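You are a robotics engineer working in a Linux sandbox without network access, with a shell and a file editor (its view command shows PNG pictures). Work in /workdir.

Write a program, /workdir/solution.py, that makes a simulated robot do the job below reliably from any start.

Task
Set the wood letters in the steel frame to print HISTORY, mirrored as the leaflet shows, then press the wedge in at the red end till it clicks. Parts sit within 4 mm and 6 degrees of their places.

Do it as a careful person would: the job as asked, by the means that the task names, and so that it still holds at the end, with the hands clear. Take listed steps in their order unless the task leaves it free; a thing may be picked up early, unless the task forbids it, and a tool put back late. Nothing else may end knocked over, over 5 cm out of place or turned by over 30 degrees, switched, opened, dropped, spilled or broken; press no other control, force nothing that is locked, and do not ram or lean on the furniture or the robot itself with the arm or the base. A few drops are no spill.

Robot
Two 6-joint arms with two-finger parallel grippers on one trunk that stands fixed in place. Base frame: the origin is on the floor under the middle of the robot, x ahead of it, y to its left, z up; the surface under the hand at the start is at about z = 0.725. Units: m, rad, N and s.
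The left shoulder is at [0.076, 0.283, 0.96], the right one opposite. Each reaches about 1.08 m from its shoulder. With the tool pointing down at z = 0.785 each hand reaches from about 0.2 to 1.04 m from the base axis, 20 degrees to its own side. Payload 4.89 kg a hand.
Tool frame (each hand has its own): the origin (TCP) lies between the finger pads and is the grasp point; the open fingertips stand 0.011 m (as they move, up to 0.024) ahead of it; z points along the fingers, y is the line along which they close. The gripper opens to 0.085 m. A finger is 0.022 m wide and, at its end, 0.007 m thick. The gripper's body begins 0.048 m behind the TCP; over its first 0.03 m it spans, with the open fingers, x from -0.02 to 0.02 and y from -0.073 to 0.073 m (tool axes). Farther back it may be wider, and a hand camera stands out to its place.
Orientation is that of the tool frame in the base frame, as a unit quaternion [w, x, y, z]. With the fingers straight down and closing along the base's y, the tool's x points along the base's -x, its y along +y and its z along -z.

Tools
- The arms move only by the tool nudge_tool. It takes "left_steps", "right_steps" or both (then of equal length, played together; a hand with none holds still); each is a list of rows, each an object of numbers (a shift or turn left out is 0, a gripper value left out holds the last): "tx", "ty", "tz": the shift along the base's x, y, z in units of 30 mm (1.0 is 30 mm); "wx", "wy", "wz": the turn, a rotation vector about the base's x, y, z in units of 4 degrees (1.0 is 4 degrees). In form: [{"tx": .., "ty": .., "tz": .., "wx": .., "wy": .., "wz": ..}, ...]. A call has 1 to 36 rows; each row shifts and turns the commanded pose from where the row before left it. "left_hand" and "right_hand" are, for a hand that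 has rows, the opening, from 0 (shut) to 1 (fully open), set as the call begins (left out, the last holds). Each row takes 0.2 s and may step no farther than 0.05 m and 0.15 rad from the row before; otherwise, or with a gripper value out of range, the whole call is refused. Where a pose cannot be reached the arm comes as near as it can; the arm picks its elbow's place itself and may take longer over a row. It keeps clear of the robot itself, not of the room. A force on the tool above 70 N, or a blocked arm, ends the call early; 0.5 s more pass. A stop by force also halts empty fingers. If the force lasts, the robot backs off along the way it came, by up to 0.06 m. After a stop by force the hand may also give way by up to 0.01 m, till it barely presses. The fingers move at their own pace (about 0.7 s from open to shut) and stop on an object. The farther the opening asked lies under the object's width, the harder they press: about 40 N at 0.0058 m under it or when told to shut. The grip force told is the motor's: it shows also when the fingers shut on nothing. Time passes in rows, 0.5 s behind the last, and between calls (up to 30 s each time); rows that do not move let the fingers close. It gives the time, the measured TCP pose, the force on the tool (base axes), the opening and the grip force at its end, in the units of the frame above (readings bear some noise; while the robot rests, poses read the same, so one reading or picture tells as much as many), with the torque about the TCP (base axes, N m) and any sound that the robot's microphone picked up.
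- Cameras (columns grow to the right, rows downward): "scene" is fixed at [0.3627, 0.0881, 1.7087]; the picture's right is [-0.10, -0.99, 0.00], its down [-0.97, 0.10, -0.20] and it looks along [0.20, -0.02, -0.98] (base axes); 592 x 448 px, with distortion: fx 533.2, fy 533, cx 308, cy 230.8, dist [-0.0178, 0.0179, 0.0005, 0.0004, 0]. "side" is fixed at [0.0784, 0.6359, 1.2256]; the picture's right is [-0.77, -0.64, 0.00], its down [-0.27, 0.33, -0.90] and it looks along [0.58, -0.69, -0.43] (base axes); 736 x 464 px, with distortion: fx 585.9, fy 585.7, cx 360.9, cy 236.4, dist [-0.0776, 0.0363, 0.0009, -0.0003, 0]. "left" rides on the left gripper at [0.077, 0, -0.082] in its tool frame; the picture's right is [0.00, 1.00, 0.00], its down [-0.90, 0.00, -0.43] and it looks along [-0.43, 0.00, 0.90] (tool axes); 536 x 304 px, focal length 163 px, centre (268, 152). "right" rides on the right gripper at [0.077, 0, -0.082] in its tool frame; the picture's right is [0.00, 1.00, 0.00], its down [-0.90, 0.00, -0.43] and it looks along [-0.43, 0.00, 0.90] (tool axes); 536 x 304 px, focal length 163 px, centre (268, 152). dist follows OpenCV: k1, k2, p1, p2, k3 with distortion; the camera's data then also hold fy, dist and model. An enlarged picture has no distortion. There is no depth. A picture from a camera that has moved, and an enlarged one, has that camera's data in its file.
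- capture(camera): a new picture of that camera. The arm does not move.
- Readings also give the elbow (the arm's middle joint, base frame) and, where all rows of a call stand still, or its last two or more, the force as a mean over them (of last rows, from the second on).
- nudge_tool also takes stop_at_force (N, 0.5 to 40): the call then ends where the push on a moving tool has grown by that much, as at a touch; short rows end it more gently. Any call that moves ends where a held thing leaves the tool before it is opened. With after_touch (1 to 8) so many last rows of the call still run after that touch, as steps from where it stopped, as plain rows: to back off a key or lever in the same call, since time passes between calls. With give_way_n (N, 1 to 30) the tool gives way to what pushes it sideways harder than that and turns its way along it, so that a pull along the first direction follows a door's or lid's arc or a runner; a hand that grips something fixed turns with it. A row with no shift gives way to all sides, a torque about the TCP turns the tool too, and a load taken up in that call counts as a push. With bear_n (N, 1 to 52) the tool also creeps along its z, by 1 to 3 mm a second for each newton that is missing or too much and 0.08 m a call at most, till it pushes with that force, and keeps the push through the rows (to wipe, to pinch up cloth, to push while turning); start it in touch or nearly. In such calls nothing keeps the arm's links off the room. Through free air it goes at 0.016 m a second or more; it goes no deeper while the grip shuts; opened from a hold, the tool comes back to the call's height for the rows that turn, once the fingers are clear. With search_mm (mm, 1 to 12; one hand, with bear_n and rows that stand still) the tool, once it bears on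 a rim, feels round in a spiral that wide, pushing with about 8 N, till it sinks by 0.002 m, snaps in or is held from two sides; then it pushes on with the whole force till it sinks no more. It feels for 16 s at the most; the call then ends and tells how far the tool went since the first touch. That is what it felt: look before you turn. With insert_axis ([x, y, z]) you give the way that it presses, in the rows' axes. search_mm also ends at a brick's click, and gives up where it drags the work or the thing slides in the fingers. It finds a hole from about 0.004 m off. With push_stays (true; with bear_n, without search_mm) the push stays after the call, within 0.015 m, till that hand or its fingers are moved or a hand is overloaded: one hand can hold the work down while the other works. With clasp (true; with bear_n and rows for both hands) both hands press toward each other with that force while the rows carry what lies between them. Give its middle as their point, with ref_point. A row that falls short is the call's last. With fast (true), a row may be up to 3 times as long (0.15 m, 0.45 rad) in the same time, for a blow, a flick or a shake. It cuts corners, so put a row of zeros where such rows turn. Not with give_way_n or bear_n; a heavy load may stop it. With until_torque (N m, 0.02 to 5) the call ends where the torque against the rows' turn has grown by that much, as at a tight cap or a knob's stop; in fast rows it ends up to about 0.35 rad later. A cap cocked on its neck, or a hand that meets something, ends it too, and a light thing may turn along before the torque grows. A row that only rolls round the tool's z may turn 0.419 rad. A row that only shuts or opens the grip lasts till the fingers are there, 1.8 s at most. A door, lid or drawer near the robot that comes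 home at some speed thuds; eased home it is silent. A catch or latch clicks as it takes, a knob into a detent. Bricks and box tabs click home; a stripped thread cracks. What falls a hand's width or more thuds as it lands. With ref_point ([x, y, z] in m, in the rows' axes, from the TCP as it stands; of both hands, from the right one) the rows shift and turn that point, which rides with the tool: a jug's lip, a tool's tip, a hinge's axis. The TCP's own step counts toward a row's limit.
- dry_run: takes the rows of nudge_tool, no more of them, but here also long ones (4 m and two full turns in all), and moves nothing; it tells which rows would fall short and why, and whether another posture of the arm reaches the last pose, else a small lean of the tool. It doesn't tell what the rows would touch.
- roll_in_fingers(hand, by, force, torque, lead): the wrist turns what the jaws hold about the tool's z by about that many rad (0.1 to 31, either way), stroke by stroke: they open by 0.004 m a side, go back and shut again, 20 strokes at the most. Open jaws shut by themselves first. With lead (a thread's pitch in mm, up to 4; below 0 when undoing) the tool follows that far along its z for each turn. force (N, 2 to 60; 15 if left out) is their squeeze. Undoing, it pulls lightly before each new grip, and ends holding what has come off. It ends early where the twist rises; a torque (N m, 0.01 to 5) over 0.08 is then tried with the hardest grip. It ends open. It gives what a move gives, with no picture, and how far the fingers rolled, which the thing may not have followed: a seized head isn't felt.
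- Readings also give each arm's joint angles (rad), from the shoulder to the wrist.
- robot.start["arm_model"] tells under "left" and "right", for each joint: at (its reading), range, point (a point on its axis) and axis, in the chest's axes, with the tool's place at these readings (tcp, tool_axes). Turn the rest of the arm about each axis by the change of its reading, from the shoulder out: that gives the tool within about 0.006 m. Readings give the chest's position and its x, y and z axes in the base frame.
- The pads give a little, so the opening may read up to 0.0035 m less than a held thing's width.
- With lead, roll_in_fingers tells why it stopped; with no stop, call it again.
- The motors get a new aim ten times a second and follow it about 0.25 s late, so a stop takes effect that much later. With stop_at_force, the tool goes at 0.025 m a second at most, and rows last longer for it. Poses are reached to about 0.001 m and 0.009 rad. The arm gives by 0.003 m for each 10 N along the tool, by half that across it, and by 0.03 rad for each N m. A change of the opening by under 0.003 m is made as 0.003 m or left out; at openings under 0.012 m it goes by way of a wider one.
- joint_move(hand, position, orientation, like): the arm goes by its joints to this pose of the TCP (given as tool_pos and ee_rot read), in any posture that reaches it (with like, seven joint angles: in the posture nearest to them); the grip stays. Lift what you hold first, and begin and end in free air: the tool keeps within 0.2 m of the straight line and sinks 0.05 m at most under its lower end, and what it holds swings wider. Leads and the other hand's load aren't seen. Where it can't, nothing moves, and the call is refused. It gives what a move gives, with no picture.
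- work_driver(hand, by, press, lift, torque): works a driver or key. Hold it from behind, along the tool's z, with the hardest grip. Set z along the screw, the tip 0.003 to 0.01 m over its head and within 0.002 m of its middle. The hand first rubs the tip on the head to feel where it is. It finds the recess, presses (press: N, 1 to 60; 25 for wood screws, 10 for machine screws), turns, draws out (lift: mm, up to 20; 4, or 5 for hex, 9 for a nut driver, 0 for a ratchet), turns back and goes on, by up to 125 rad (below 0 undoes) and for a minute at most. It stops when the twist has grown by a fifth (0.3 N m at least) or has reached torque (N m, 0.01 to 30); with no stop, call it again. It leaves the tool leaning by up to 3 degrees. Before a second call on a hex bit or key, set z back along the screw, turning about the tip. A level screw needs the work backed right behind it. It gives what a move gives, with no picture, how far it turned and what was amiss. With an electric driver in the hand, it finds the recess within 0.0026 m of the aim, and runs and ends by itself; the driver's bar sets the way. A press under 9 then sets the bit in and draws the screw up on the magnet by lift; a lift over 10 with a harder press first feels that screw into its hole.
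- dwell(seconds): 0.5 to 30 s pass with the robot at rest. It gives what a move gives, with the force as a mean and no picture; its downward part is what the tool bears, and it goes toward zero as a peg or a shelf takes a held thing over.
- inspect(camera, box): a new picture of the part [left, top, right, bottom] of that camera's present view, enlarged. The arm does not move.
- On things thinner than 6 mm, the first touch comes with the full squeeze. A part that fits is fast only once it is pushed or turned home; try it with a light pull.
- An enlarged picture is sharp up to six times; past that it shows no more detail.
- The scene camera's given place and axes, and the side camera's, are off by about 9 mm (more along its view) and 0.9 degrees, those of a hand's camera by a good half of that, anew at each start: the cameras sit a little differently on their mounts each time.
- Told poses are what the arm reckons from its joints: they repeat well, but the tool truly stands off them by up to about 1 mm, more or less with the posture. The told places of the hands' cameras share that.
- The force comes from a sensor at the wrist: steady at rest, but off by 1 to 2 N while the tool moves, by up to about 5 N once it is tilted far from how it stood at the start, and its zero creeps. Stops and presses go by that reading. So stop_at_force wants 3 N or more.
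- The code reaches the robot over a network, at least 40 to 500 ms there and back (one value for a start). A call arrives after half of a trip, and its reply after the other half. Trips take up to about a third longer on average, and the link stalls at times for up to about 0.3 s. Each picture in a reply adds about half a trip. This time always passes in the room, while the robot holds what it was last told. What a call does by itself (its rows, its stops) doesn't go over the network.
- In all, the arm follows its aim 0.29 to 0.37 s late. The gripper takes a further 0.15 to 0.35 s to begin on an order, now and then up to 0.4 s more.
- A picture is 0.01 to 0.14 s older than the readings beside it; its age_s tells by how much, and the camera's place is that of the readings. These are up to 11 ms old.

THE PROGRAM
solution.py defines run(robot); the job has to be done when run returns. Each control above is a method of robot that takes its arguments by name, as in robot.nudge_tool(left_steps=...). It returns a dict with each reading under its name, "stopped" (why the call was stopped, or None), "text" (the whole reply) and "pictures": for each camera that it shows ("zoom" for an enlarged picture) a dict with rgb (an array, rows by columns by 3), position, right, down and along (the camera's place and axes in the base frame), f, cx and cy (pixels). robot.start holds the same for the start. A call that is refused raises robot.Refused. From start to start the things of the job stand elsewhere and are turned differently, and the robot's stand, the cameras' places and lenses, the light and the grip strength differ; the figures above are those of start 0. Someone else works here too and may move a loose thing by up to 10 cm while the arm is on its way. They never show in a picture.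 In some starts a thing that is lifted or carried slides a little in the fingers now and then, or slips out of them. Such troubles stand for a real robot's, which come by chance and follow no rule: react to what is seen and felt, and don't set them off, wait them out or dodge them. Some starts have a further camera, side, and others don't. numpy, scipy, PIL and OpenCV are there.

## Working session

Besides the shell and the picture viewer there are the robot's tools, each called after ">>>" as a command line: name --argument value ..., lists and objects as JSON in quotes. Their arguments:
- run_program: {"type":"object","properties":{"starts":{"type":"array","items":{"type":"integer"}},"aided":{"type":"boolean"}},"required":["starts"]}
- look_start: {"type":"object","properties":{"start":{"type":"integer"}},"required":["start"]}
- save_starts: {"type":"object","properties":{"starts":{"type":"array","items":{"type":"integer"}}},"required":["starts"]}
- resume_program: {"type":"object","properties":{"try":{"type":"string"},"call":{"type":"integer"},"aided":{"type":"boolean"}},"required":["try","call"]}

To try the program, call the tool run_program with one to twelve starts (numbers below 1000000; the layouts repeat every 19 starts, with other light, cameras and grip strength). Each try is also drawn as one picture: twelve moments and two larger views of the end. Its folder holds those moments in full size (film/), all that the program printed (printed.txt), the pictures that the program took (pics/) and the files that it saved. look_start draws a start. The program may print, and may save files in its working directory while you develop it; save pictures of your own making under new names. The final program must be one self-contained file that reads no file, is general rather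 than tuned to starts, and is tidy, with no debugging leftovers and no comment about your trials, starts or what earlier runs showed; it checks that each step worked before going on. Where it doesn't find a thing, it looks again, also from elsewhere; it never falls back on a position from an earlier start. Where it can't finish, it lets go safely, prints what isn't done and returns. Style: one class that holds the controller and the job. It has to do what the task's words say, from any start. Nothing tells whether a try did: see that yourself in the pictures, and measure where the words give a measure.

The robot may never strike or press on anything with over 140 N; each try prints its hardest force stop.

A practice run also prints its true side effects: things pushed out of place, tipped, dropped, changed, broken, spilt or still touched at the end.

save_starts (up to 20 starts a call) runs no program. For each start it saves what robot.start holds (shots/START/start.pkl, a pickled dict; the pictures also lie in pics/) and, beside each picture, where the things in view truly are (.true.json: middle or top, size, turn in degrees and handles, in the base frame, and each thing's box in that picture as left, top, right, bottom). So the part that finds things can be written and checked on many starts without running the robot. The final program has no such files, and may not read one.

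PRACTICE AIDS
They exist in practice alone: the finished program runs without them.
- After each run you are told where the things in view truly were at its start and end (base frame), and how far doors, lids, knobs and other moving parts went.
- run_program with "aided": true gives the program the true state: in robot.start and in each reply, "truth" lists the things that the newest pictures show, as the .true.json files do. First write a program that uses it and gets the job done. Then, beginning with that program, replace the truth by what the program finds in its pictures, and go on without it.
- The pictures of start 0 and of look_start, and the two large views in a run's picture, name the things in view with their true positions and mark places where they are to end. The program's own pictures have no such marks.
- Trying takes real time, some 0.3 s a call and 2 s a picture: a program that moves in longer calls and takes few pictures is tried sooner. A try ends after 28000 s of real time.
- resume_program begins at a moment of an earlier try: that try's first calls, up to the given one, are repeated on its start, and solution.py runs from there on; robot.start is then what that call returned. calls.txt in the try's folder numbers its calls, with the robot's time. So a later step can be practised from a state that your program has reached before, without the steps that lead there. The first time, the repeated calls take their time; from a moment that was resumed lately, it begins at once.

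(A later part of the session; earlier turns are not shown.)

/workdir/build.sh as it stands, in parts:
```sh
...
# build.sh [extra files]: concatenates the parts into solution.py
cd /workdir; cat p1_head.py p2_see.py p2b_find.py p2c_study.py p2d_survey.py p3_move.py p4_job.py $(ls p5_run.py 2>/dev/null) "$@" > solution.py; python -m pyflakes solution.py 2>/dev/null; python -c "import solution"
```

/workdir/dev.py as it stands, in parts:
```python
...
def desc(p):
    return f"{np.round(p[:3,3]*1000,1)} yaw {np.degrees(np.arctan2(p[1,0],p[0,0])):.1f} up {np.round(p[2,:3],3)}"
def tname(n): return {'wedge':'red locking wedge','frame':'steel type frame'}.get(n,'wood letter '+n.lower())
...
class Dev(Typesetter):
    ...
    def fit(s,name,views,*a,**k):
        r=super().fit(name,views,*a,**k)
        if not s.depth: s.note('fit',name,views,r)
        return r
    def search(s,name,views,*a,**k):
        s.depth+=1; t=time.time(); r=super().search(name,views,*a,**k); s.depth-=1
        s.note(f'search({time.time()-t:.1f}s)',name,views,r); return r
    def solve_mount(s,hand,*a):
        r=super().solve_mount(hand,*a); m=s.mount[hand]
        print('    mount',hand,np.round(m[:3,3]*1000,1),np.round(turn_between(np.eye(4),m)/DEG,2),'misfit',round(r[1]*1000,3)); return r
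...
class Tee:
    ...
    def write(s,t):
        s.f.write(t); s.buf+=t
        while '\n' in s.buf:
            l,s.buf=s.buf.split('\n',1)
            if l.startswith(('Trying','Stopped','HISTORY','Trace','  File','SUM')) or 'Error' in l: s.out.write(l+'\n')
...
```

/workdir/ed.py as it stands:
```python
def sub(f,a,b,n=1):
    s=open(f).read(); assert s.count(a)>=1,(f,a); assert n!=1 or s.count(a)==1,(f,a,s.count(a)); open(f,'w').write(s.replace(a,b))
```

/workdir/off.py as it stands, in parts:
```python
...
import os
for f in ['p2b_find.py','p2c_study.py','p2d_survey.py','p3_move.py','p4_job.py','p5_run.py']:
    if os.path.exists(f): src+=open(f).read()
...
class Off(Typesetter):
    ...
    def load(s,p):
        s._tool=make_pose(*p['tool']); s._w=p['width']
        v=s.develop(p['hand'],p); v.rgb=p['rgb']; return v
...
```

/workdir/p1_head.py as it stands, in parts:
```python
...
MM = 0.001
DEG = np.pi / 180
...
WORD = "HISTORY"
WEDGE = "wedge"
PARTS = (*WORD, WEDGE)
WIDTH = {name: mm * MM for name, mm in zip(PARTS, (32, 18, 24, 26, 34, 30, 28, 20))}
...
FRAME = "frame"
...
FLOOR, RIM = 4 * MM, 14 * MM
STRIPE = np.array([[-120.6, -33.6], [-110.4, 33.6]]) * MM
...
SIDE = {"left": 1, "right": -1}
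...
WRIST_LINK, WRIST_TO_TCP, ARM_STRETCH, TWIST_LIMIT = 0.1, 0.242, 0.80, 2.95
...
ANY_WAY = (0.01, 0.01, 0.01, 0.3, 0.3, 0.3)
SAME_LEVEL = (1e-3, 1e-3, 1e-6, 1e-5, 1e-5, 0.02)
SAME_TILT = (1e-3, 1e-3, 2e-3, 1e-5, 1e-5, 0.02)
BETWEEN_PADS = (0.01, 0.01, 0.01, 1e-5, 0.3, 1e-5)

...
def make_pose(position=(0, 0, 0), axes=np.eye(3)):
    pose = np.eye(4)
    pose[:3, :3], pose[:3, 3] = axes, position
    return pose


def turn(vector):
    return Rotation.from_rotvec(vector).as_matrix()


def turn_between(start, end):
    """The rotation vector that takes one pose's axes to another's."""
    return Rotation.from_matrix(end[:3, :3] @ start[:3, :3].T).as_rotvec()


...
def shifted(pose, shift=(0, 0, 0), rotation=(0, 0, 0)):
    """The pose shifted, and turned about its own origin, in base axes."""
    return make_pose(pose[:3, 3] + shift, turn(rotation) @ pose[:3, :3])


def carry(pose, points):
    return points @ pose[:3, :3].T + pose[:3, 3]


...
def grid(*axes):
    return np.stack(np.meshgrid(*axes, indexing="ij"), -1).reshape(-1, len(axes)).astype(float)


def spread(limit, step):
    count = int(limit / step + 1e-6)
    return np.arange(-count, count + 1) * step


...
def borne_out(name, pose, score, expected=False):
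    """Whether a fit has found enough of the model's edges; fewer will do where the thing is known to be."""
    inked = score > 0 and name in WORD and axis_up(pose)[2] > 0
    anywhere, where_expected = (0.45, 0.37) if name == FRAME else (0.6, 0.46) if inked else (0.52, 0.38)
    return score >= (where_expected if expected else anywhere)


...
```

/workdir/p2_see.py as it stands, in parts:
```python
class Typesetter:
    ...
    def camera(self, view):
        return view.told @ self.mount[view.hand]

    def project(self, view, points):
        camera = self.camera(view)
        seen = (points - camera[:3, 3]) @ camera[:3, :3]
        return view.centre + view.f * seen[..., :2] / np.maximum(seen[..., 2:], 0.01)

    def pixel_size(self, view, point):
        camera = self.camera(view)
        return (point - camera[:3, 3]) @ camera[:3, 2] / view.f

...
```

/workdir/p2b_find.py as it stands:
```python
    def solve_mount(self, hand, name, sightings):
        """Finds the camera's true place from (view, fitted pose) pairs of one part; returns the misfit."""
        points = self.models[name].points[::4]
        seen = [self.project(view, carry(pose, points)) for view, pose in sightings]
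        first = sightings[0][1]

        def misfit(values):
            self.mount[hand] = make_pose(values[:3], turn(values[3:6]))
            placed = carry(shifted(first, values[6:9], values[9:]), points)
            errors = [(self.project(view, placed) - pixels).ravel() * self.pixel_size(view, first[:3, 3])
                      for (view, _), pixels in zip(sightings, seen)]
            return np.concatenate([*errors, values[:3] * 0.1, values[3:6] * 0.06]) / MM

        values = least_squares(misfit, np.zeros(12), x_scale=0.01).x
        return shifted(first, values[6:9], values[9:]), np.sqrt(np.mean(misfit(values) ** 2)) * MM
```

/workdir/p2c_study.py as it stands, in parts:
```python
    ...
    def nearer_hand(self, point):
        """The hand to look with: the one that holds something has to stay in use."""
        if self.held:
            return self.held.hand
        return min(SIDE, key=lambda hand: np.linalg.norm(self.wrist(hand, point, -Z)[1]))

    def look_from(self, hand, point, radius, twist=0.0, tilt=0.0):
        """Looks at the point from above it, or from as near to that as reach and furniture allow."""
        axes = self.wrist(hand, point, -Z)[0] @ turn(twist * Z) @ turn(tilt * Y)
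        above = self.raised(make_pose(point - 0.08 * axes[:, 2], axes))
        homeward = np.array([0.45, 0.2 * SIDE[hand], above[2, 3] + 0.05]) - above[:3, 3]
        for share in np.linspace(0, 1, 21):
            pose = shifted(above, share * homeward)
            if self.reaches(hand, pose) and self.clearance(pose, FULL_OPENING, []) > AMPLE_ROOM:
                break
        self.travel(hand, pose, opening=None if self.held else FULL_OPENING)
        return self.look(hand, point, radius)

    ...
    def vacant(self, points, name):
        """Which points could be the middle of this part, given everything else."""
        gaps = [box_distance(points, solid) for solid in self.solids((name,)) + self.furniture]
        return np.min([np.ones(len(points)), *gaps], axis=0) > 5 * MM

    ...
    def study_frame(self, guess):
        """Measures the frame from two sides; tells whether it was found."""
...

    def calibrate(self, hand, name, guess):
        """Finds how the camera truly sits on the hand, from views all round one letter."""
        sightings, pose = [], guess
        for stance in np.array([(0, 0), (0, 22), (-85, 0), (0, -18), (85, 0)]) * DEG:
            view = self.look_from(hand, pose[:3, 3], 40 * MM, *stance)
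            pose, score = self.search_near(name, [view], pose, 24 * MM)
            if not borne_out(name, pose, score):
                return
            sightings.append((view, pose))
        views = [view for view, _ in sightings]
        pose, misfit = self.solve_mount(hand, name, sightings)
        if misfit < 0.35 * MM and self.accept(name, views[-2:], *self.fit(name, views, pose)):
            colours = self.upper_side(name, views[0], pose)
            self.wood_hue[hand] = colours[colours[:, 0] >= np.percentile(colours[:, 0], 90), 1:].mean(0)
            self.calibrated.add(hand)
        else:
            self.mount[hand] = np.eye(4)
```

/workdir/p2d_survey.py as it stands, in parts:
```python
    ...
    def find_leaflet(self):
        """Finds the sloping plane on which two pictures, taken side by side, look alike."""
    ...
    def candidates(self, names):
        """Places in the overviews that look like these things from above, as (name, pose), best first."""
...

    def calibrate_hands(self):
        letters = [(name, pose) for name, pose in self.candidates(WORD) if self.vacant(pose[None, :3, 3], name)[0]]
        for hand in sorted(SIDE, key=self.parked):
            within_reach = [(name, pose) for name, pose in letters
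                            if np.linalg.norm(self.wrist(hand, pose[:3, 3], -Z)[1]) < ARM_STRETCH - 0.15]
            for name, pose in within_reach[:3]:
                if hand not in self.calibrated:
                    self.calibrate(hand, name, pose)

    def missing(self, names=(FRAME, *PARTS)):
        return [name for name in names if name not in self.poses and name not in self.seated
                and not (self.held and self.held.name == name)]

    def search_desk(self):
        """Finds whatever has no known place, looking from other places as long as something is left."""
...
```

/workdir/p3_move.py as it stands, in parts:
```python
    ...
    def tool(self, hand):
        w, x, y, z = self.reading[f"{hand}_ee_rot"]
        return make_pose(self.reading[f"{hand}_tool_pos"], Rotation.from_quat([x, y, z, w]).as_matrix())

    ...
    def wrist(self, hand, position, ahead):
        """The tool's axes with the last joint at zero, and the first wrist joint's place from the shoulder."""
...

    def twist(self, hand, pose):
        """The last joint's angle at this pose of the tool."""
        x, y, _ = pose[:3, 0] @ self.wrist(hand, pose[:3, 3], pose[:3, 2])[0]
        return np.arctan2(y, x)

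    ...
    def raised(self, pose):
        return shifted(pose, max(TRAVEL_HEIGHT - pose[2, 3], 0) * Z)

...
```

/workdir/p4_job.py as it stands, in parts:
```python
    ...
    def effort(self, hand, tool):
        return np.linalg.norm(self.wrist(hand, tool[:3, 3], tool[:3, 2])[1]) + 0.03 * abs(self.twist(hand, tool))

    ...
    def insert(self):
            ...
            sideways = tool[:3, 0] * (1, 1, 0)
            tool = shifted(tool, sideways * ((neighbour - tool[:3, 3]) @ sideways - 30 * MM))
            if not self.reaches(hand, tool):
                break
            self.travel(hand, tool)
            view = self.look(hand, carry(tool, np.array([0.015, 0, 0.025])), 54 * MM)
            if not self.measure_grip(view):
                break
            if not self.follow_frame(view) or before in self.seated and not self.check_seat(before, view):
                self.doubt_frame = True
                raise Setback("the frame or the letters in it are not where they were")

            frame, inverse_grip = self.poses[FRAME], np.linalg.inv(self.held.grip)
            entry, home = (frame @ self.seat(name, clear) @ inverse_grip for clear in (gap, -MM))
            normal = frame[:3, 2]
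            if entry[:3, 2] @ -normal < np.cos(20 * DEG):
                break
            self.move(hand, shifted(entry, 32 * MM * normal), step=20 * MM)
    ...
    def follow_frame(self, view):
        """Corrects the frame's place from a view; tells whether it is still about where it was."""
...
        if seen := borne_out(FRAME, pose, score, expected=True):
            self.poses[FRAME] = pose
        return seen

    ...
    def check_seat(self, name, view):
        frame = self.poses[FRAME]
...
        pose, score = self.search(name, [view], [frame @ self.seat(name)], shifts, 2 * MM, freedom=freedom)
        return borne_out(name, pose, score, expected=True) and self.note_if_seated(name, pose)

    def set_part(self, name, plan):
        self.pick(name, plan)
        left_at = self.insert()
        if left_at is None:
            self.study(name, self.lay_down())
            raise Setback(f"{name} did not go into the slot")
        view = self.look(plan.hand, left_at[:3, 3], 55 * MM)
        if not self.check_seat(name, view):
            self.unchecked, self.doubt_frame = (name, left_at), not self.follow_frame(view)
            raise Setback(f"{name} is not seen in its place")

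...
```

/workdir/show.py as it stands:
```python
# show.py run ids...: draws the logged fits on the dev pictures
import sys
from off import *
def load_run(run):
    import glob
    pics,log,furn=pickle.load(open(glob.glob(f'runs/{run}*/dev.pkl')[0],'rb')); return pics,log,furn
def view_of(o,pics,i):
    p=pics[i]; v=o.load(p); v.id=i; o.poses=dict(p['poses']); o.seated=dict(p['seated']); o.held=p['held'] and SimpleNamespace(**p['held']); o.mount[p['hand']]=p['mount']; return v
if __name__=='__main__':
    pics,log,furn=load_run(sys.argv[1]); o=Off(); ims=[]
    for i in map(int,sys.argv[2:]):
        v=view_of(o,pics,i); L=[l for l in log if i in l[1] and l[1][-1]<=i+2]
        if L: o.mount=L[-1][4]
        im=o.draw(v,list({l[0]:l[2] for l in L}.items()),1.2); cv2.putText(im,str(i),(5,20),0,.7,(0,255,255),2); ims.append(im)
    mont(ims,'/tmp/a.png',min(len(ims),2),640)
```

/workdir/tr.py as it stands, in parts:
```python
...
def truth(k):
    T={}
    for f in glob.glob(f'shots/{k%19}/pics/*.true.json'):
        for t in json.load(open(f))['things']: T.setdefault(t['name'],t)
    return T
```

```bash
cd /workdir && python - <<'EOF'
from ed import sub
sub('p1_head.py','(0.45, 0.37) if name == FRAME','(0.4, 0.33) if name == FRAME')
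sub('p1_head.py','''SAME_LEVEL = (1e-3, 1e-3, 1e-6, 1e-5, 1e-5, 0.02)
''','''SAME_LEVEL = (1e-3, 1e-3, 1e-6, 1e-5, 1e-5, 0.02)
SIDEWAYS_ONLY = (1e-6, 1e-3, 1e-6, 1e-5, 1e-5, 0.02)
''')
sub('p4_job.py','''        pose, score = self.fit(FRAME, [view], self.poses[FRAME], freedom=SAME_LEVEL)
''','''        frame = self.poses[FRAME]
        stripe = self.project(view, carry(frame, np.r_[STRIPE.mean(0), RIM]))
        shows_end = not self.seated or np.all((stripe > 0) & (stripe < view.size))
        pose, score = self.fit(FRAME, [view], frame, freedom=SAME_LEVEL if shows_end else SIDEWAYS_ONLY,
                               axes=frame[:3, :3])
''')
sub('p4_job.py','''            if not self.follow_frame(view) or before in self.seated and not self.check_seat(before, view):
''','''            in_place = self.follow_frame(view)
            if not (self.check_seat(before, view) if before in self.seated else in_place):
''')
sub('p4_job.py','''        frame = self.poses[FRAME]
        shifts = grid(spread(6 * MM, 1.5 * MM), [0], np.arange(-1.5, 4, 1.5) * MM) @ frame[:3, :3].T
        freedom = SAME_TILT if name == WEDGE else ANY_WAY       # too little of the wedge shows to tell its tilt
        pose, score = self.search(name, [view], [frame @ self.seat(name)], shifts, 2 * MM, freedom=freedom)
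        return borne_out''','''        """Tells whether the view shows the part in its seat, and notes it as set if so."""
        seat = self.poses[FRAME] @ self.seat(name)
        shifts = grid(spread(6 * MM, 1.5 * MM), [0], np.arange(-1.5, 4, 1.5) * MM) @ seat[:3, :3].T
        freedom = SAME_TILT if name == WEDGE else ANY_WAY       # too little of the wedge shows to tell its tilt
        pose, score = self.search(name, [view], [seat], shifts, 2 * MM, freedom=freedom)

        # One view tells the distance only roughly, so the seat's height helps out.
        sight = pose[:3, 3] - self.camera(view)[:3, 3]
        pose = shifted(pose, sight / sight[2] * np.clip(seat[2, 3] - pose[2, 3], -2 * MM, 4 * MM))
        return borne_out''')
sub('p4_job.py','''            self.unchecked, self.doubt_frame = (name, left_at), not self.follow_frame(view)
''','''            self.unchecked, self.doubt_frame = (name, left_at), True
''')
sub('p2c_study.py','''    def look_from(self, hand, point, radius, twist=0.0, tilt=0.0):
        """Looks at the point from above it, or from as near to that as reach and furniture allow."""
        axes = self.wrist(hand, point, -Z)[0] @ turn(twist * Z) @ turn(tilt * Y)
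        above = self.raised(make_pose(point - 0.08 * axes[:, 2], axes))
''','''    def look_from(self, hand, point, radius, twist=0.0, tilt=0.0, aside=(0, 0)):
        """Looks at the point from above it, or from as near to that as reach and furniture allow."""
        axes = self.wrist(hand, point, -Z)[0] @ turn(twist * Z) @ turn(tilt * Y)
        above = self.raised(make_pose(point - axes @ (*aside, 0.08), axes))
''')
sub('p2c_study.py','''        for stance in np.array([(0, 0), (0, 22), (-85, 0), (0, -18), (85, 0)]) * DEG:
            view = self.look_from(hand, pose[:3, 3], 40 * MM, *stance)
''','''        for twist, tilt, *aside in ((0, 0, 0, 0), (0, 22, 0, 55), (0, 0, 60, 0), (-85, 0, 0, 0),
                                    (0, -18, 0, -55), (85, 0, 30, 0), (0, 0, 0, 0)):
            view = self.look_from(hand, pose[:3, 3], 40 * MM, twist * DEG, tilt * DEG, np.array(aside) * MM)
''')
sub('p2d_survey.py','''        letters = [(name, pose) for name, pose in self.candidates(WORD) if self.vacant(pose[None, :3, 3], name)[0]]
''','''        wide = [name for name in WORD if WIDTH[name] > 20 * MM]
        letters = [(name, pose) for name, pose in self.candidates(wide) if self.vacant(pose[None, :3, 3], name)[0]]
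''')
EOF
cat > cal.py <<'EOF'

class Cal(Dev):
    def work(s):
        s.find_leaflet(); s.search_desk()
        for hand in SIDE:
            s.nearer_hand=lambda p,hand=hand: hand
            s.study_frame(s.poses[FRAME]); print('SUM',hand,round(s.log[-1][3],2),desc(s.log[-1][2]))
        for n,p in s.poses.items():
            t=s.robot.truth.get(tname(n))
            if t and n!=FRAME: print('   err',n,np.round((p[:3,3]+(n!=WEDGE)*1.5*MM*p[:3,2]-t['centre'])*1000,1))
Dev=Cal
EOF
./build.sh dev.py cal.py && echo built
```

```text
built
```

>>> run_program --starts '[51,68]' --aided true

```text
start 51: the program ran to its end; ended at 156 s after 71 calls; force stops 0; side effects: none; picture: runs/020_start51/film.png
truly, at the start (base frame, m): steel type frame middle [0.607, 0.054, 0.738], turned -16.0 degrees; wood letter h middle [0.558, 0.195, 0.743], turned -176.0 degrees; wood letter i middle [0.516, -0.133, 0.741], turned 64.0 degrees; wood letter s middle [0.65, -0.25, 0.743], turned -95.0 degrees; wood letter t middle [0.729, 0.172, 0.737], turned 156.0 degrees; wood letter o middle [0.675, 0.272, 0.743], turned -32.0 degrees; wood letter r middle [0.568, 0.247, 0.743], turned 90.0 degrees; wood letter y middle [0.652, -0.182, 0.743], turned -180.0 degrees; red locking wedge middle [0.586, -0.238, 0.741], turned -173.0 degrees; wood type board middle [0.61, 0.0, 0.728], turned -90.0 degrees; pocket diary middle [0.776, 0.373, 0.733], turned -93.0 degrees; in tray middle [0.62, -0.462, 0.747], turned -90.0 degrees
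truly, at the end (base frame, m): steel type frame middle [0.607, 0.054, 0.738], turned -16.0 degrees; wood letter h middle [0.558, 0.195, 0.743], turned -176.0 degrees; wood letter i middle [0.516, -0.133, 0.741], turned 64.0 degrees; wood letter s middle [0.65, -0.25, 0.743], turned -95.0 degrees; wood letter t middle [0.729, 0.172, 0.737], turned 156.0 degrees; wood letter o middle [0.675, 0.272, 0.743], turned -32.0 degrees; wood letter r middle [0.568, 0.247, 0.743], turned 90.0 degrees; wood letter y middle [0.652, -0.182, 0.743], turned -180.0 degrees; red locking wedge middle [0.586, -0.238, 0.741], turned -173.0 degrees; in tray middle [0.62, -0.462, 0.747], turned -90.0 degrees; mouse mat middle [0.45, 0.735, 0.726], turned -58.0 degrees; computer mouse middle [0.465, 0.745, 0.746], turned -40.0 degrees; pocket diary middle [0.776, 0.373, 0.733], turned -93.0 degrees
truly, parts that move: disc player play key slides from 0 (shut) to 2 (open) mm: -0 at the start, -0 to -0 on the way, -0 at the end; disc player lid turns from 0 (shut) to 75 (open) degrees: -0 at the start, -0 to -0 on the way, -0 at the end
SUM left 0.7 [614.4  52.4 730.8] yaw -16.4 up [-0.006 -0.002  1.   ]
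SUM right 0.57 [614.4  52.1 731.1] yaw -16.4 up [-0.006  0.005  1.   ]
HISTORY is set and the wedge has clicked home.
SUM cpu 30

start 68: the program ran to its end; ended at 164 s after 73 calls; force stops 0; side effects: none; picture: runs/020_start68/film.png
truly, at the start (base frame, m): steel type frame middle [0.524, -0.012, 0.738], turned -176.0 degrees; wood letter h middle [0.498, 0.18, 0.743], turned -88.0 degrees; wood letter i middle [0.468, -0.152, 0.741], turned -98.0 degrees; wood letter s middle [0.6, -0.25, 0.743], turned -95.0 degrees; wood letter t middle [0.673, 0.137, 0.737], turned 102.0 degrees; wood letter o middle [0.626, 0.278, 0.743], turned 19.0 degrees; wood letter r middle [0.518, 0.247, 0.743], turned 90.0 degrees; wood letter y middle [0.602, -0.182, 0.743], turned 180.0 degrees; red locking wedge middle [0.544, -0.235, 0.741], turned -146.0 degrees; blue folder middle [0.865, -0.439, 0.986], turned -89.0 degrees; stack of papers middle [0.865, -0.436, 0.973], turned -90.0 degrees; black folder middle [0.867, -0.434, 0.96], turned -90.0 degrees; stack of papers middle [0.865, -0.436, 0.947], turned -91.0 degrees; black folder middle [0.865, -0.435, 0.933], turned -91.0 degrees; stack of papers middle [0.863, -0.437, 0.885], turned -90.0 degrees; stack of papers middle [0.866, -0.438, 0.875], turned -91.0 degrees
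truly, at the end (base frame, m): steel type frame middle [0.524, -0.012, 0.738], turned -176.0 degrees; wood letter h middle [0.498, 0.18, 0.743], turned -88.0 degrees; wood letter i middle [0.468, -0.152, 0.741], turned -98.0 degrees; wood letter s middle [0.6, -0.25, 0.743], turned -95.0 degrees; wood letter t middle [0.673, 0.137, 0.737], turned 102.0 degrees; wood letter o middle [0.626, 0.278, 0.743], turned 19.0 degrees; wood letter r middle [0.518, 0.247, 0.743], turned 90.0 degrees; wood letter y middle [0.602, -0.182, 0.743], turned 180.0 degrees; red locking wedge middle [0.544, -0.235, 0.741], turned -146.0 degrees; in tray middle [0.57, -0.462, 0.747], turned -90.0 degrees; computer mouse middle [0.415, 0.745, 0.746], turned -40.0 degrees; mouse mat middle [0.4, 0.735, 0.726], turned -58.0 degrees; pocket diary middle [0.691, 0.358, 0.733], turned -89.0 degrees
truly, parts that move: disc player play key slides from 0 (shut) to 2 (open) mm: -0 at the start, -0 to -0 on the way, -0 at the end; disc player lid turns from 0 (shut) to 75 (open) degrees: -0 at the start, -0 to -0 on the way, -0 at the end
SUM left 0.66 [517.2 -13.  731.4] yaw -176.5 up [-0.     0.003  1.   ]
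SUM right 0.68 [516.4 -12.4 732.1] yaw -176.2 up [-0.     0.007  1.   ]
HISTORY is set and the wedge has clicked home.
SUM cpu 30
```

```bash
cd /workdir && grep -h "mount\|err\|frame v" runs/020_start*/log.txt | cut -c1-120; grep -h mount runs/017_start68/log.txt; python show.py 020_start51 18 19 $(grep "frame v" runs/020_start51/log.txt | tail -1 | sed -E 's/.*v\[([0-9]+), ([0-9]+)\].*/\1 \2/')
```

```text
    mount right [-0.8 -1.   4.2] [-0.09  0.31 -0.26] misfit 0.317
    mount left [-0.7  5.2  6.4] [ 0.43 -0.04  0.02] misfit 0.122
    search(0.5s) frame v[18, 19] 0.70 [614.5  52.3 730.8] yaw -16.4 up [-0.006 -0.003  1.   ]
    search(0.6s) frame v[28, 29] 0.70 [614.4  52.4 730.8] yaw -16.4 up [-0.006 -0.002  1.   ]
    search(0.5s) frame v[30, 31] 0.57 [614.4  52.1 731.1] yaw -16.4 up [-0.006  0.005  1.   ]
   err Y [-0.5  0.1 -0.5]
   err O [-0.7  0.3 -1.2]
   err R [-0.1  0.2 -2.2]
   err H [-0.4  0.6 -1.9]
   err T [ 0.4  0.4 -2.4]
   err I [ 1.3 -0.1 -1.9]
   err S [ 0.3  0.1 -2. ]
   err wedge [-0.2 -0.   0.3]
    mount right [-1.5  2.  -0.4] [0.05 0.16 0.13] misfit 0.174
    mount left [ 1.1 -2.  -0.4] [0.28 0.52 0.22] misfit 0.124
    search(0.6s) frame v[18, 19] 0.68 [516.4 -12.6 732.2] yaw -176.2 up [-0.001  0.007  1.   ]
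    search(0.6s) frame v[28, 29] 0.66 [517.2 -13.  731.4] yaw -176.5 up [-0.     0.003  1.   ]
    search(0.6s) frame v[30, 31] 0.68 [516.4 -12.4 732.1] yaw -176.2 up [-0.     0.007  1.   ]
   err H [ 0.1 -0.4  0.1]
   err O [ 0.6 -0.6  0.1]
   err R [ 1.4 -0.8 -0.7]
   err T [ 1.5 -1.  -1.7]
   err Y [ 0.8 -0.1 -1.5]
   err S [ 0.7 -0.5 -1.5]
   err I [ 1.  -0.3 -0.9]
   err wedge [-0.  -0.6  1.1]
    mount right [-3.3  2.  -1.4] [ 0.03  0.71 -0.55] misfit 0.152
    mount left [ 0.7 -1.6 -1.8] [ 0.32  0.63 -0.11] misfit 0.135
```

View /tmp/a.png

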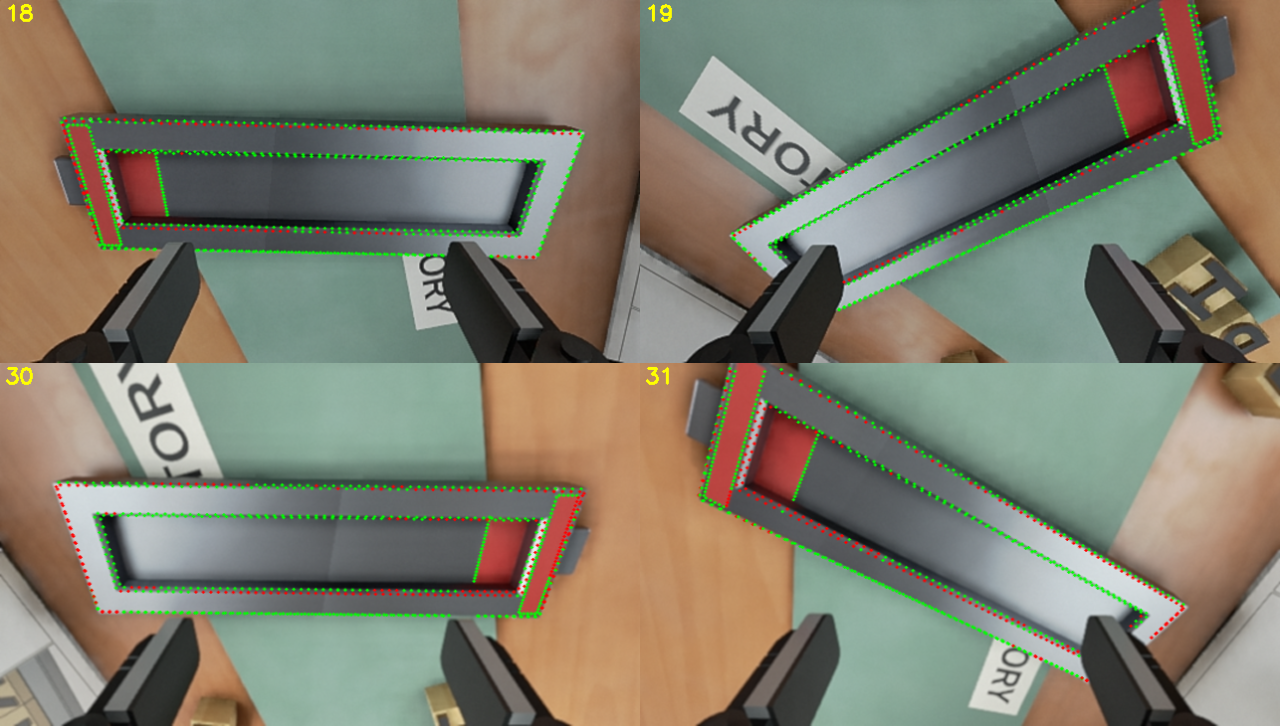

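```bash
cd /workdir && cat > k1.py <<'EOF'
from show import *
for run in ('020_start51','020_start68'):
  pics,log,furn=load_run(run)
  for ids in (range(4,11),range(11,18)):
    o=Off(); V=[view_of(o,pics,i) for i in ids]; hand=V[0].hand; o.mount[hand]=np.eye(4)
    L=[[l for l in log if l[1]==[i]][0] for i in ids]; name=L[0][0]
    pts=o.models[name].points[::4]; seen=[o.project(v,carry(l[2],pts)) for v,l in zip(V,L)]; first=L[0][2]; f0=[v.f for v in V]
    for extra in (0,1):
        def mis(x):
            o.mount[hand]=make_pose(x[:3],turn(x[3:6])); pl=carry(shifted(first,x[6:9],x[9:12]),pts)
            for v,f in zip(V,f0): v.f=f*(1+extra*x[12])
            return np.concatenate([((o.project(v,pl)-s)*o.pixel_size(v,first[:3,3])).ravel() for v,s in zip(V,seen)]+[x[:3]*.1,x[3:6]*.06,x[12:]*1e-3])/MM
        r=least_squares(mis,np.zeros(13),x_scale=.01); e=mis(r.x)[:-7].reshape(7,-1,2)
        print(run,hand,name,extra,np.round(r.x[:3]*1e3,1),np.round(r.x[3:6]/DEG,2),round(r.x[12]*100,2),'rms',round(np.sqrt((e**2).mean()),3),np.round(e.mean(1),2).tolist())
  print([round(p.get('age_s',-1),2) for p in pics[4:18]])
EOF
python k1.py
```

```text
020_start51 right Y 0 [-0.8 -1.   4.2] [-0.09  0.31 -0.26] 0.0 rms 0.318 [[-0.03, -0.05], [-0.28, 0.07], [-0.13, -0.31], [-0.06, 0.16], [0.43, 0.04], [0.13, 0.08], [-0.08, 0.02]]
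020_start51 right Y 1 [-0.7 -0.7  0. ] [ 0.    0.28 -0.28] 2.52 rms 0.31 [[-0.03, -0.07], [-0.19, 0.04], [-0.12, -0.19], [-0.05, 0.14], [0.35, 0.01], [0.11, 0.07], [-0.08, -0.01]]
020_start51 left O 0 [-0.7  5.2  6.4] [ 0.43 -0.04  0.02] 0.0 rms 0.118 [[-0.03, 0.17], [-0.19, 0.01], [-0.04, -0.11], [0.02, 0.01], [0.15, 0.01], [0.02, -0.01], [0.07, -0.08]]
020_start51 left O 1 [-0.6  5.3  3.9] [ 0.45 -0.05  0.  ] 1.52 rms 0.112 [[-0.03, 0.16], [-0.14, -0.01], [-0.03, -0.05], [0.01, 0.0], [0.11, -0.0], [0.01, -0.01], [0.07, -0.09]]
[0.03, 0.02, 0.03, 0.04, 0.04, 0.04, 0.03, 0.02, 0.02, 0.04, 0.03, 0.03, 0.02, 0.04]
020_start68 right H 0 [-1.5  2.  -0.4] [0.05 0.16 0.13] 0.0 rms 0.174 [[0.28, 0.11], [-0.11, -0.05], [0.04, 0.26], [0.08, -0.11], [-0.04, -0.07], [-0.1, -0.08], [-0.14, -0.04]]
020_start68 right H 1 [-1.6  1.9  1.3] [0.01 0.17 0.15] -1.01 rms 0.172 [[0.27, 0.11], [-0.14, -0.04], [0.04, 0.21], [0.08, -0.11], [-0.0, -0.05], [-0.09, -0.07], [-0.14, -0.03]]
020_start68 left O 0 [ 1.1 -2.  -0.4] [0.28 0.52 0.22] 0.0 rms 0.123 [[-0.13, -0.06], [-0.03, -0.05], [-0.05, 0.18], [0.07, 0.08], [0.02, -0.07], [0.06, -0.06], [0.07, -0.02]]
020_start68 left O 1 [ 1.1 -2.1  1.5] [0.24 0.53 0.23] -1.16 rms 0.117 [[-0.13, -0.05], [-0.07, -0.04], [-0.05, 0.12], [0.06, 0.08], [0.05, -0.05], [0.07, -0.05], [0.07, -0.01]]
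[0.04, 0.04, 0.04, 0.04, 0.03, 0.04, 0.03, 0.03, 0.05, 0.03, 0.05, 0.04, 0.03, 0.02]
```

```bash
cd /workdir && grep -B11 "misfit 0.429" runs/018_start*/log.txt | cut -c1-150;  sed -n '/search.*v\[4\]/,/mount/p' runs/020_start51/log.txt | cut -c1-140 | head -14
```

```text
runs/018_start42/log.txt-  #21 t=43 r x12 {} -> [399.3, -479.6, 949.4] F[-0.1, 0.1, 0.2] w85.0 
runs/018_start42/log.txt-  #22 t=46 l x12 {'left_hand': 1.0} -> [730.4, 167.8, 821.7] F[-0.7, -0.3, -0.1] w85.0 
runs/018_start42/log.txt-    search(0.6s) T v[9] 0.76 [729.5 173.1 729.8] yaw 89.8 up [0.019 0.    1.   ]
runs/018_start42/log.txt-  #24 t=49 l x3 {'left_hand': 1.0} -> [759.0, 168.7, 815.4] F[-2.5, -1.5, 0.2] w85.0 
runs/018_start42/log.txt-    search(0.5s) T v[10] 0.79 [729.2 173.4 729.9] yaw 89.6 up [ 0.026 -0.133  0.991]
runs/018_start42/log.txt-  #26 t=52 l x11 {'left_hand': 1.0} -> [729.7, 174.3, 816.1] F[-0.1, -0.6, -0.2] w85.0 
runs/018_start42/log.txt-    search(0.6s) T v[11] 0.79 [728.5 172.7 729.6] yaw 89.3 up [ 0.012 -0.012  1.   ]
runs/018_start42/log.txt-  #28 t=56 l x11 {'left_hand': 1.0} -> [704.9, 177.5, 815.8] F[0.9, 0.6, 0.6] w85.0 
runs/018_start42/log.txt-    search(0.6s) T v[12] 0.73 [732.  172.4 729.3] yaw 89.9 up [ 0.013 -0.004  1.   ]
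runs/018_start42/log.txt-  #30 t=60 l x11 {'left_hand': 1.0} -> [732.0, 173.3, 815.0] F[-0.7, -0.4, 0.1] w85.0 
runs/018_start42/log.txt-    search(0.5s) T v[13] 0.79 [730.  171.7 730.4] yaw 89.8 up [-0.003 -0.012  1.   ]
runs/018_start42/log.txt:    mount left [ 2.6  3.4 -3.6] [ 0.71 -1.11  1.23] misfit 0.429
    search(0.4s) Y v[4] 0.75 [ 651.3 -182.   743.4] yaw 179.9 up [ 0.015 -0.013  1.   ]
  #13 t=25 r x3 {'right_hand': 1.0} -> [690.3, -230.7, 817.9] F[-1.2, 0.5, 0.2] w85.2 
    search(0.4s) Y v[5] 0.73 [ 652.3 -181.1  743.4] yaw 179.6 up [ 0.004 -0.012  1.   ]
  #15 t=27 r x3 {'right_hand': 1.0} -> [711.4, -171.3, 823.0] F[-0.5, 0.0, 0.3] w85.2 
    search(0.5s) Y v[6] 0.67 [ 651.  -181.3  743.4] yaw -180.0 up [-0.024 -0.086  0.996]
  #17 t=31 r x11 {'right_hand': 1.0} -> [650.7, -181.0, 823.2] F[0.0, 0.5, 0.0] w85.2 
    search(0.5s) Y v[7] 0.76 [ 651.8 -182.5  743.6] yaw 179.7 up [ 0.008 -0.008  1.   ]
  #19 t=35 r x11 {'right_hand': 1.0} -> [617.9, -132.6, 820.5] F[0.8, 0.6, 0.2] w85.2 
    search(0.5s) Y v[8] 0.70 [ 650.9 -183.4  742.5] yaw 179.5 up [ 0.025 -0.001  1.   ]
  #21 t=39 r x11 {'right_hand': 1.0} -> [658.5, -213.3, 822.2] F[-0.4, 0.4, 0.7] w85.2 
    search(0.4s) Y v[9] 0.71 [ 651.3 -180.9  744.1] yaw 179.6 up [ 0.015 -0.018  1.   ]
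  #23 t=43 r x11 {'right_hand': 1.0} -> [651.2, -180.9, 824.2] F[0.0, 0.4, 0.6] w85.2 
    search(0.4s) Y v[10] 0.76 [ 651.2 -182.   743.4] yaw 179.8 up [ 0.016 -0.01   1.   ]
    mount right [-0.8 -1.   4.2] [-0.09  0.31 -0.26] misfit 0.317
```

```bash
cd /workdir && cat > k2.py <<'EOF'
from show import *
for run,G in (('020_start51',(range(4,11),range(11,18))),('020_start68',(range(4,11),range(11,18))),('018_start42',(range(9,14),)),('018_start51',(range(4,9),))):
  pics,log,furn=load_run(run)
  for ids in G:
    o=Off(); V=[view_of(o,pics,i) for i in ids]; hand=V[0].hand; o.mount[hand]=np.eye(4)
    L=[[l for l in log if l[1]==[i]][0] for i in ids]; name=L[0][0]
    S=[(v,l[2]) for v,l in zip(V,L)]
    for k in range(3):
        pose,mis=o.solve_mount(hand,name,S); m=o.mount[hand]
        F=[o.fit(name,[v],pose,reach=2*MM) for v in V]; S=[(v,f[0]) for v,f in zip(V,F)]
        print(run,hand,name,k,np.round(m[:3,3]*1000,1),np.round(turn_between(np.eye(4),m)/DEG,2),round(mis*1000,3),np.round([f[1] for f in F],2))
EOF
python k2.py
```

```text
020_start51 right Y 0 [-0.8 -1.   4.2] [-0.09  0.31 -0.26] 0.317 [0.75 0.73 0.67 0.76 0.69 0.71 0.76]
020_start51 right Y 1 [-0.8 -1.   4.2] [-0.08  0.3  -0.26] 0.325 [0.75 0.73 0.67 0.76 0.69 0.71 0.76]
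020_start51 right Y 2 [-0.8 -1.   4.2] [-0.07  0.3  -0.26] 0.326 [0.75 0.73 0.67 0.76 0.69 0.71 0.76]
020_start51 left O 0 [-0.7  5.2  6.4] [ 0.43 -0.04  0.02] 0.122 [0.8  0.86 0.88 0.83 0.78 0.84 0.8 ]
020_start51 left O 1 [-0.7  5.2  6.4] [ 0.43 -0.02  0.05] 0.128 [0.8  0.86 0.88 0.83 0.78 0.84 0.8 ]
020_start51 left O 2 [-0.7  5.2  6.4] [ 0.43 -0.02  0.04] 0.128 [0.8  0.86 0.88 0.83 0.78 0.84 0.8 ]
020_start68 right H 0 [-1.5  2.  -0.4] [0.05 0.16 0.13] 0.174 [0.81 0.81 0.85 0.82 0.8  0.83 0.8 ]
020_start68 right H 1 [-1.5  2.2 -0.5] [0.1  0.15 0.11] 0.178 [0.81 0.81 0.85 0.82 0.8  0.83 0.8 ]
020_start68 right H 2 [-1.5  2.2 -0.5] [0.1  0.15 0.11] 0.178 [0.81 0.81 0.85 0.82 0.8  0.83 0.8 ]
020_start68 left O 0 [ 1.1 -2.  -0.4] [0.28 0.52 0.22] 0.124 [0.81 0.82 0.88 0.82 0.79 0.87 0.8 ]
020_start68 left O 1 [ 1.1 -2.  -0.4] [0.27 0.51 0.23] 0.124 [0.82 0.82 0.88 0.82 0.78 0.87 0.8 ]
020_start68 left O 2 [ 1.1 -2.  -0.4] [0.26 0.51 0.23] 0.123 [0.81 0.82 0.88 0.82 0.78 0.87 0.8 ]
018_start42 left T 0 [ 2.6  3.4 -3.6] [ 0.71 -1.11  1.23] 0.429 [0.75 0.79 0.79 0.73 0.79]
018_start42 left T 1 [ 2.6  3.3 -3.7] [ 0.68 -1.12  1.14] 0.404 [0.75 0.79 0.79 0.73 0.79]
018_start42 left T 2 [ 2.6  3.3 -3.7] [ 0.68 -1.14  1.15] 0.404 [0.75 0.79 0.79 0.73 0.79]
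018_start51 right I 0 [ 1.5 -1.4  1.3] [-0.44 -0.5  -0.24] 0.205 [0.76 0.75 0.79 0.76 0.73]
018_start51 right I 1 [ 1.9 -1.2  1.4] [-0.33 -0.63 -0.29] 0.236 [0.76 0.75 0.79 0.76 0.73]
018_start51 right I 2 [ 1.9 -1.2  1.4] [-0.33 -0.63 -0.28] 0.238 [0.76 0.75 0.79 0.76 0.73]
```

```bash
cd /workdir && python - <<'EOF'
from ed import sub
sub('p2b_find.py','''        values = least_squares(misfit, np.zeros(12), x_scale=0.01).x
        return shifted(first, values[6:9], values[9:]), np.sqrt(np.mean(misfit(values) ** 2)) * MM''','''        values = least_squares(misfit, np.zeros(12), x_scale=0.01, loss="soft_l1", f_scale=0.12).x
        return shifted(first, values[6:9], values[9:]), np.mean(np.abs(misfit(values))) * MM''')
EOF
sed -i 's/for k in range(3):/for k in range(1):/' k2.py; python k2.py
```

```text
020_start51 right Y 0 [-0.5 -1.3  4.7] [-0.12  0.2  -0.05] 0.204 [0.75 0.73 0.67 0.76 0.69 0.71 0.75]
020_start51 left O 0 [-0.8  5.4  6.3] [ 0.49 -0.    0.02] 0.094 [0.8  0.86 0.88 0.83 0.78 0.84 0.8 ]
020_start68 right H 0 [-1.7  1.9 -0.5] [0.   0.2  0.14] 0.132 [0.81 0.81 0.85 0.82 0.8  0.83 0.8 ]
020_start68 left O 0 [ 1.  -2.  -0.4] [0.26 0.55 0.22] 0.1 [0.82 0.82 0.88 0.82 0.78 0.87 0.8 ]
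018_start42 left T 0 [ 3.6  2.4 -4.4] [ 0.21 -1.45  1.66] 0.224 [0.75 0.79 0.79 0.73 0.79]
018_start51 right I 0 [ 1.6 -1.2  1.6] [-0.3  -0.53 -0.23] 0.111 [0.76 0.75 0.79 0.76 0.73]
```

```bash
cd /workdir && python - <<'EOF'
from ed import sub
sub('p2b_find.py','''        values = least_squares(misfit, np.zeros(12), x_scale=0.01, loss="soft_l1", f_scale=0.12).x
        return shifted(first, values[6:9], values[9:]), np.mean(np.abs(misfit(values))) * MM''','''        values = least_squares(misfit, np.zeros(12), x_scale=0.01).x
        return shifted(first, values[6:9], values[9:]), np.sqrt(np.mean(misfit(values) ** 2)) * MM''')
sub('p2c_study.py','def calibrate(self, hand, name, guess):','def calibrate(self, hand, name, guess, tolerance):')
sub('p2c_study.py','if misfit < 0.35 * MM and','if misfit < tolerance and')
s=open('p2d_survey.py').read()
a=s.index('    def calibrate_hands'); b=s.index('    def missing')
s=s[:a]+'''    def calibrate_hands(self):
        """Calibrates each hand's camera on a wide letter that it reaches with ease; on others if need be."""
        letters = {}
        for name, pose in self.candidates([name for name in WORD if WIDTH[name] > 20 * MM]):
            if self.vacant(pose[None, :3, 3], name)[0]:
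                letters.setdefault(name, pose)
        for hand in sorted(SIDE, key=self.parked):
            within_reach = [(name, pose) for name, pose in letters.items()
                            if np.linalg.norm(self.wrist(hand, pose[:3, 3], -Z)[1]) < ARM_STRETCH - 0.15]
            for (name, pose), tolerance in zip(within_reach * 2, (0.28 * MM, 0.36 * MM, 0.45 * MM)):
                if hand not in self.calibrated:
                    self.calibrate(hand, name, pose, tolerance)

'''+s[b:]
open('p2d_survey.py','w').write(s)
EOF
cat > k3.py <<'EOF'
from show import *
import glob
for f in sorted(glob.glob('runs/01[1278]_*/dev.pkl')):
    pics,log,furn=pickle.load(open(f,'rb')); o=Off(); o.furniture=furn; V={}
    for i in (2,3): v=view_of(o,pics,i); V[v.hand]=v
    o.overviews=V; out=[]
    o.calibrate=lambda h,n,p,t: out.append(h[0]+n); o.calibrate_hands(); print(f[5:16],out)
EOF
python k3.py
```

```text
011_start19 ['lT', 'lR', 'lH', 'rY', 'rS', 'rY']
012_start21 ['lO', 'lH', 'lT', 'rH', 'rY', 'rS']
012_start26 ['lO', 'lT', 'lH', 'rY', 'rS', 'rY']
012_start36 ['lO', 'lH', 'lT', 'rH', 'rY', 'rS']
012_start37 ['lT', 'lH', 'lO', 'rY', 'rS', 'rY']
017_start59 ['lO', 'lH', 'lT', 'rH', 'rY', 'rS']
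017_start68 ['lO', 'lH', 'lT', 'rH', 'rY', 'rS']
017_start74 ['lR', 'lH', 'lT', 'rY', 'rH', 'rS']
017_start75 ['lR', 'lT', 'lH', 'rY', 'rS', 'rY']
018_start42 ['lT', 'lH', 'lO', 'rY', 'rS', 'rY']
018_start46 ['lT', 'lR', 'lH', 'rY', 'rS', 'rH']
018_start51 ['lO', 'lR', 'lT', 'rY', 'rS', 'rY']
018_start93 ['lR', 'lT', 'lO', 'rY', 'rS', 'rH']
```

```bash
cd /workdir && python - <<'EOF'
from ed import sub
sub('p2d_survey.py','''            within_reach = [(name, pose) for name, pose in letters.items()
                            if np.linalg.norm(self.wrist(hand, pose[:3, 3], -Z)[1]) < ARM_STRETCH - 0.15]
            for (name, pose), tolerance in zip(within_reach * 2, (0.28 * MM, 0.36 * MM, 0.45 * MM)):
                if hand not in self.calibrated:
                    self.calibrate(hand, name, pose, tolerance)
''','''            stretch = {name: self.stretch(hand, pose[:3, 3]) for name, pose in letters.items()}
            within_reach = [name for name in sorted(letters, key=stretch.get) if stretch[name] < ARM_STRETCH - 0.15]
            for name, tolerance in zip(within_reach * 2, (0.28 * MM, 0.36 * MM, 0.45 * MM)):
                if hand not in self.calibrated:
                    self.calibrate(hand, name, letters[name], tolerance)
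''')
sub('p2c_study.py','key=lambda hand: np.linalg.norm(self.wrist(hand, point, -Z)[1]))','key=lambda hand: self.stretch(hand, point))')
sub('p3_move.py','''    def twist(self, hand, pose):''','''    def stretch(self, hand, position, ahead=-Z):
        return np.linalg.norm(self.wrist(hand, position, ahead)[1])

    def twist(self, hand, pose):''')
sub('p4_job.py','np.linalg.norm(self.wrist(hand, tool[:3, 3], tool[:3, 2])[1]) + 0.03','self.stretch(hand, tool[:3, 3], tool[:3, 2]) + 0.03')
EOF
sed -i 's/lambda h,n,p,t/lambda h,n,p,t/' k3.py; python k3.py | head -5
cat > fault2.py <<'EOF'

import zlib
class Faulty(Dev):
    def __init__(s,r):
        super().__init__(r); s.rng=np.random.default_rng(zlib.crc32(np.asarray(r.start['pictures']['left']['rgb']).tobytes()))
        s.plan={n:k for n,k in zip(s.rng.permutation(PARTS)[:3],('before','after','after'))}; s.plan['press']='x'; print('SUM',s.plan); s.depth2=0
    def jolt(s,tag):
        a=s.rng.uniform(0,6.28); d=s.rng.choice([.006,.015,.03,.06]); w=s.rng.uniform(-1,1)*d*4
        print('SUM JOLT',tag,np.round(d*np.cos(a),3),np.round(d*np.sin(a),3),round(w/DEG))
        s.poses[FRAME]=shifted(s.poses[FRAME],(d*np.cos(a),d*np.sin(a),0),w*Z)
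    def insert(s):
        n=s.held.name; k=s.plan.pop(n,None)
        if k=='before': s.jolt(n+k)
        s.pending=k=='after'
        return super().insert()
    pending=False
    def seat(s,name,gap=0.0):
        return super().seat(name,gap)
    def follow_frame(s,view):
        r=super().follow_frame(view)
        if s.pending and s.held.name=='H': s.pending=False; s.jolt('H after')
        return r
    def check_seat(s,name,view):
        r=super().check_seat(name,view)
        if s.pending and s.held: s.pending=False; s.jolt(s.held.name+' after')
        return r
    def press_wedge(s):
        if s.plan.pop('press',None): s.jolt('press')
        return super().press_wedge()
Dev=Faulty
EOF
./build.sh dev.py fault2.py && echo built
```

```text
011_start19 ['lH', 'lR', 'lT', 'rS', 'rY', 'rS']
012_start21 ['lH', 'lR', 'lO', 'rS', 'rY', 'rH']
012_start26 ['lR', 'lH', 'lO', 'rS', 'rY', 'rS']
012_start36 ['lH', 'lR', 'lO', 'rS', 'rY', 'rH']
012_start37 ['lR', 'lH', 'lO', 'rS', 'rY', 'rS']
built
```

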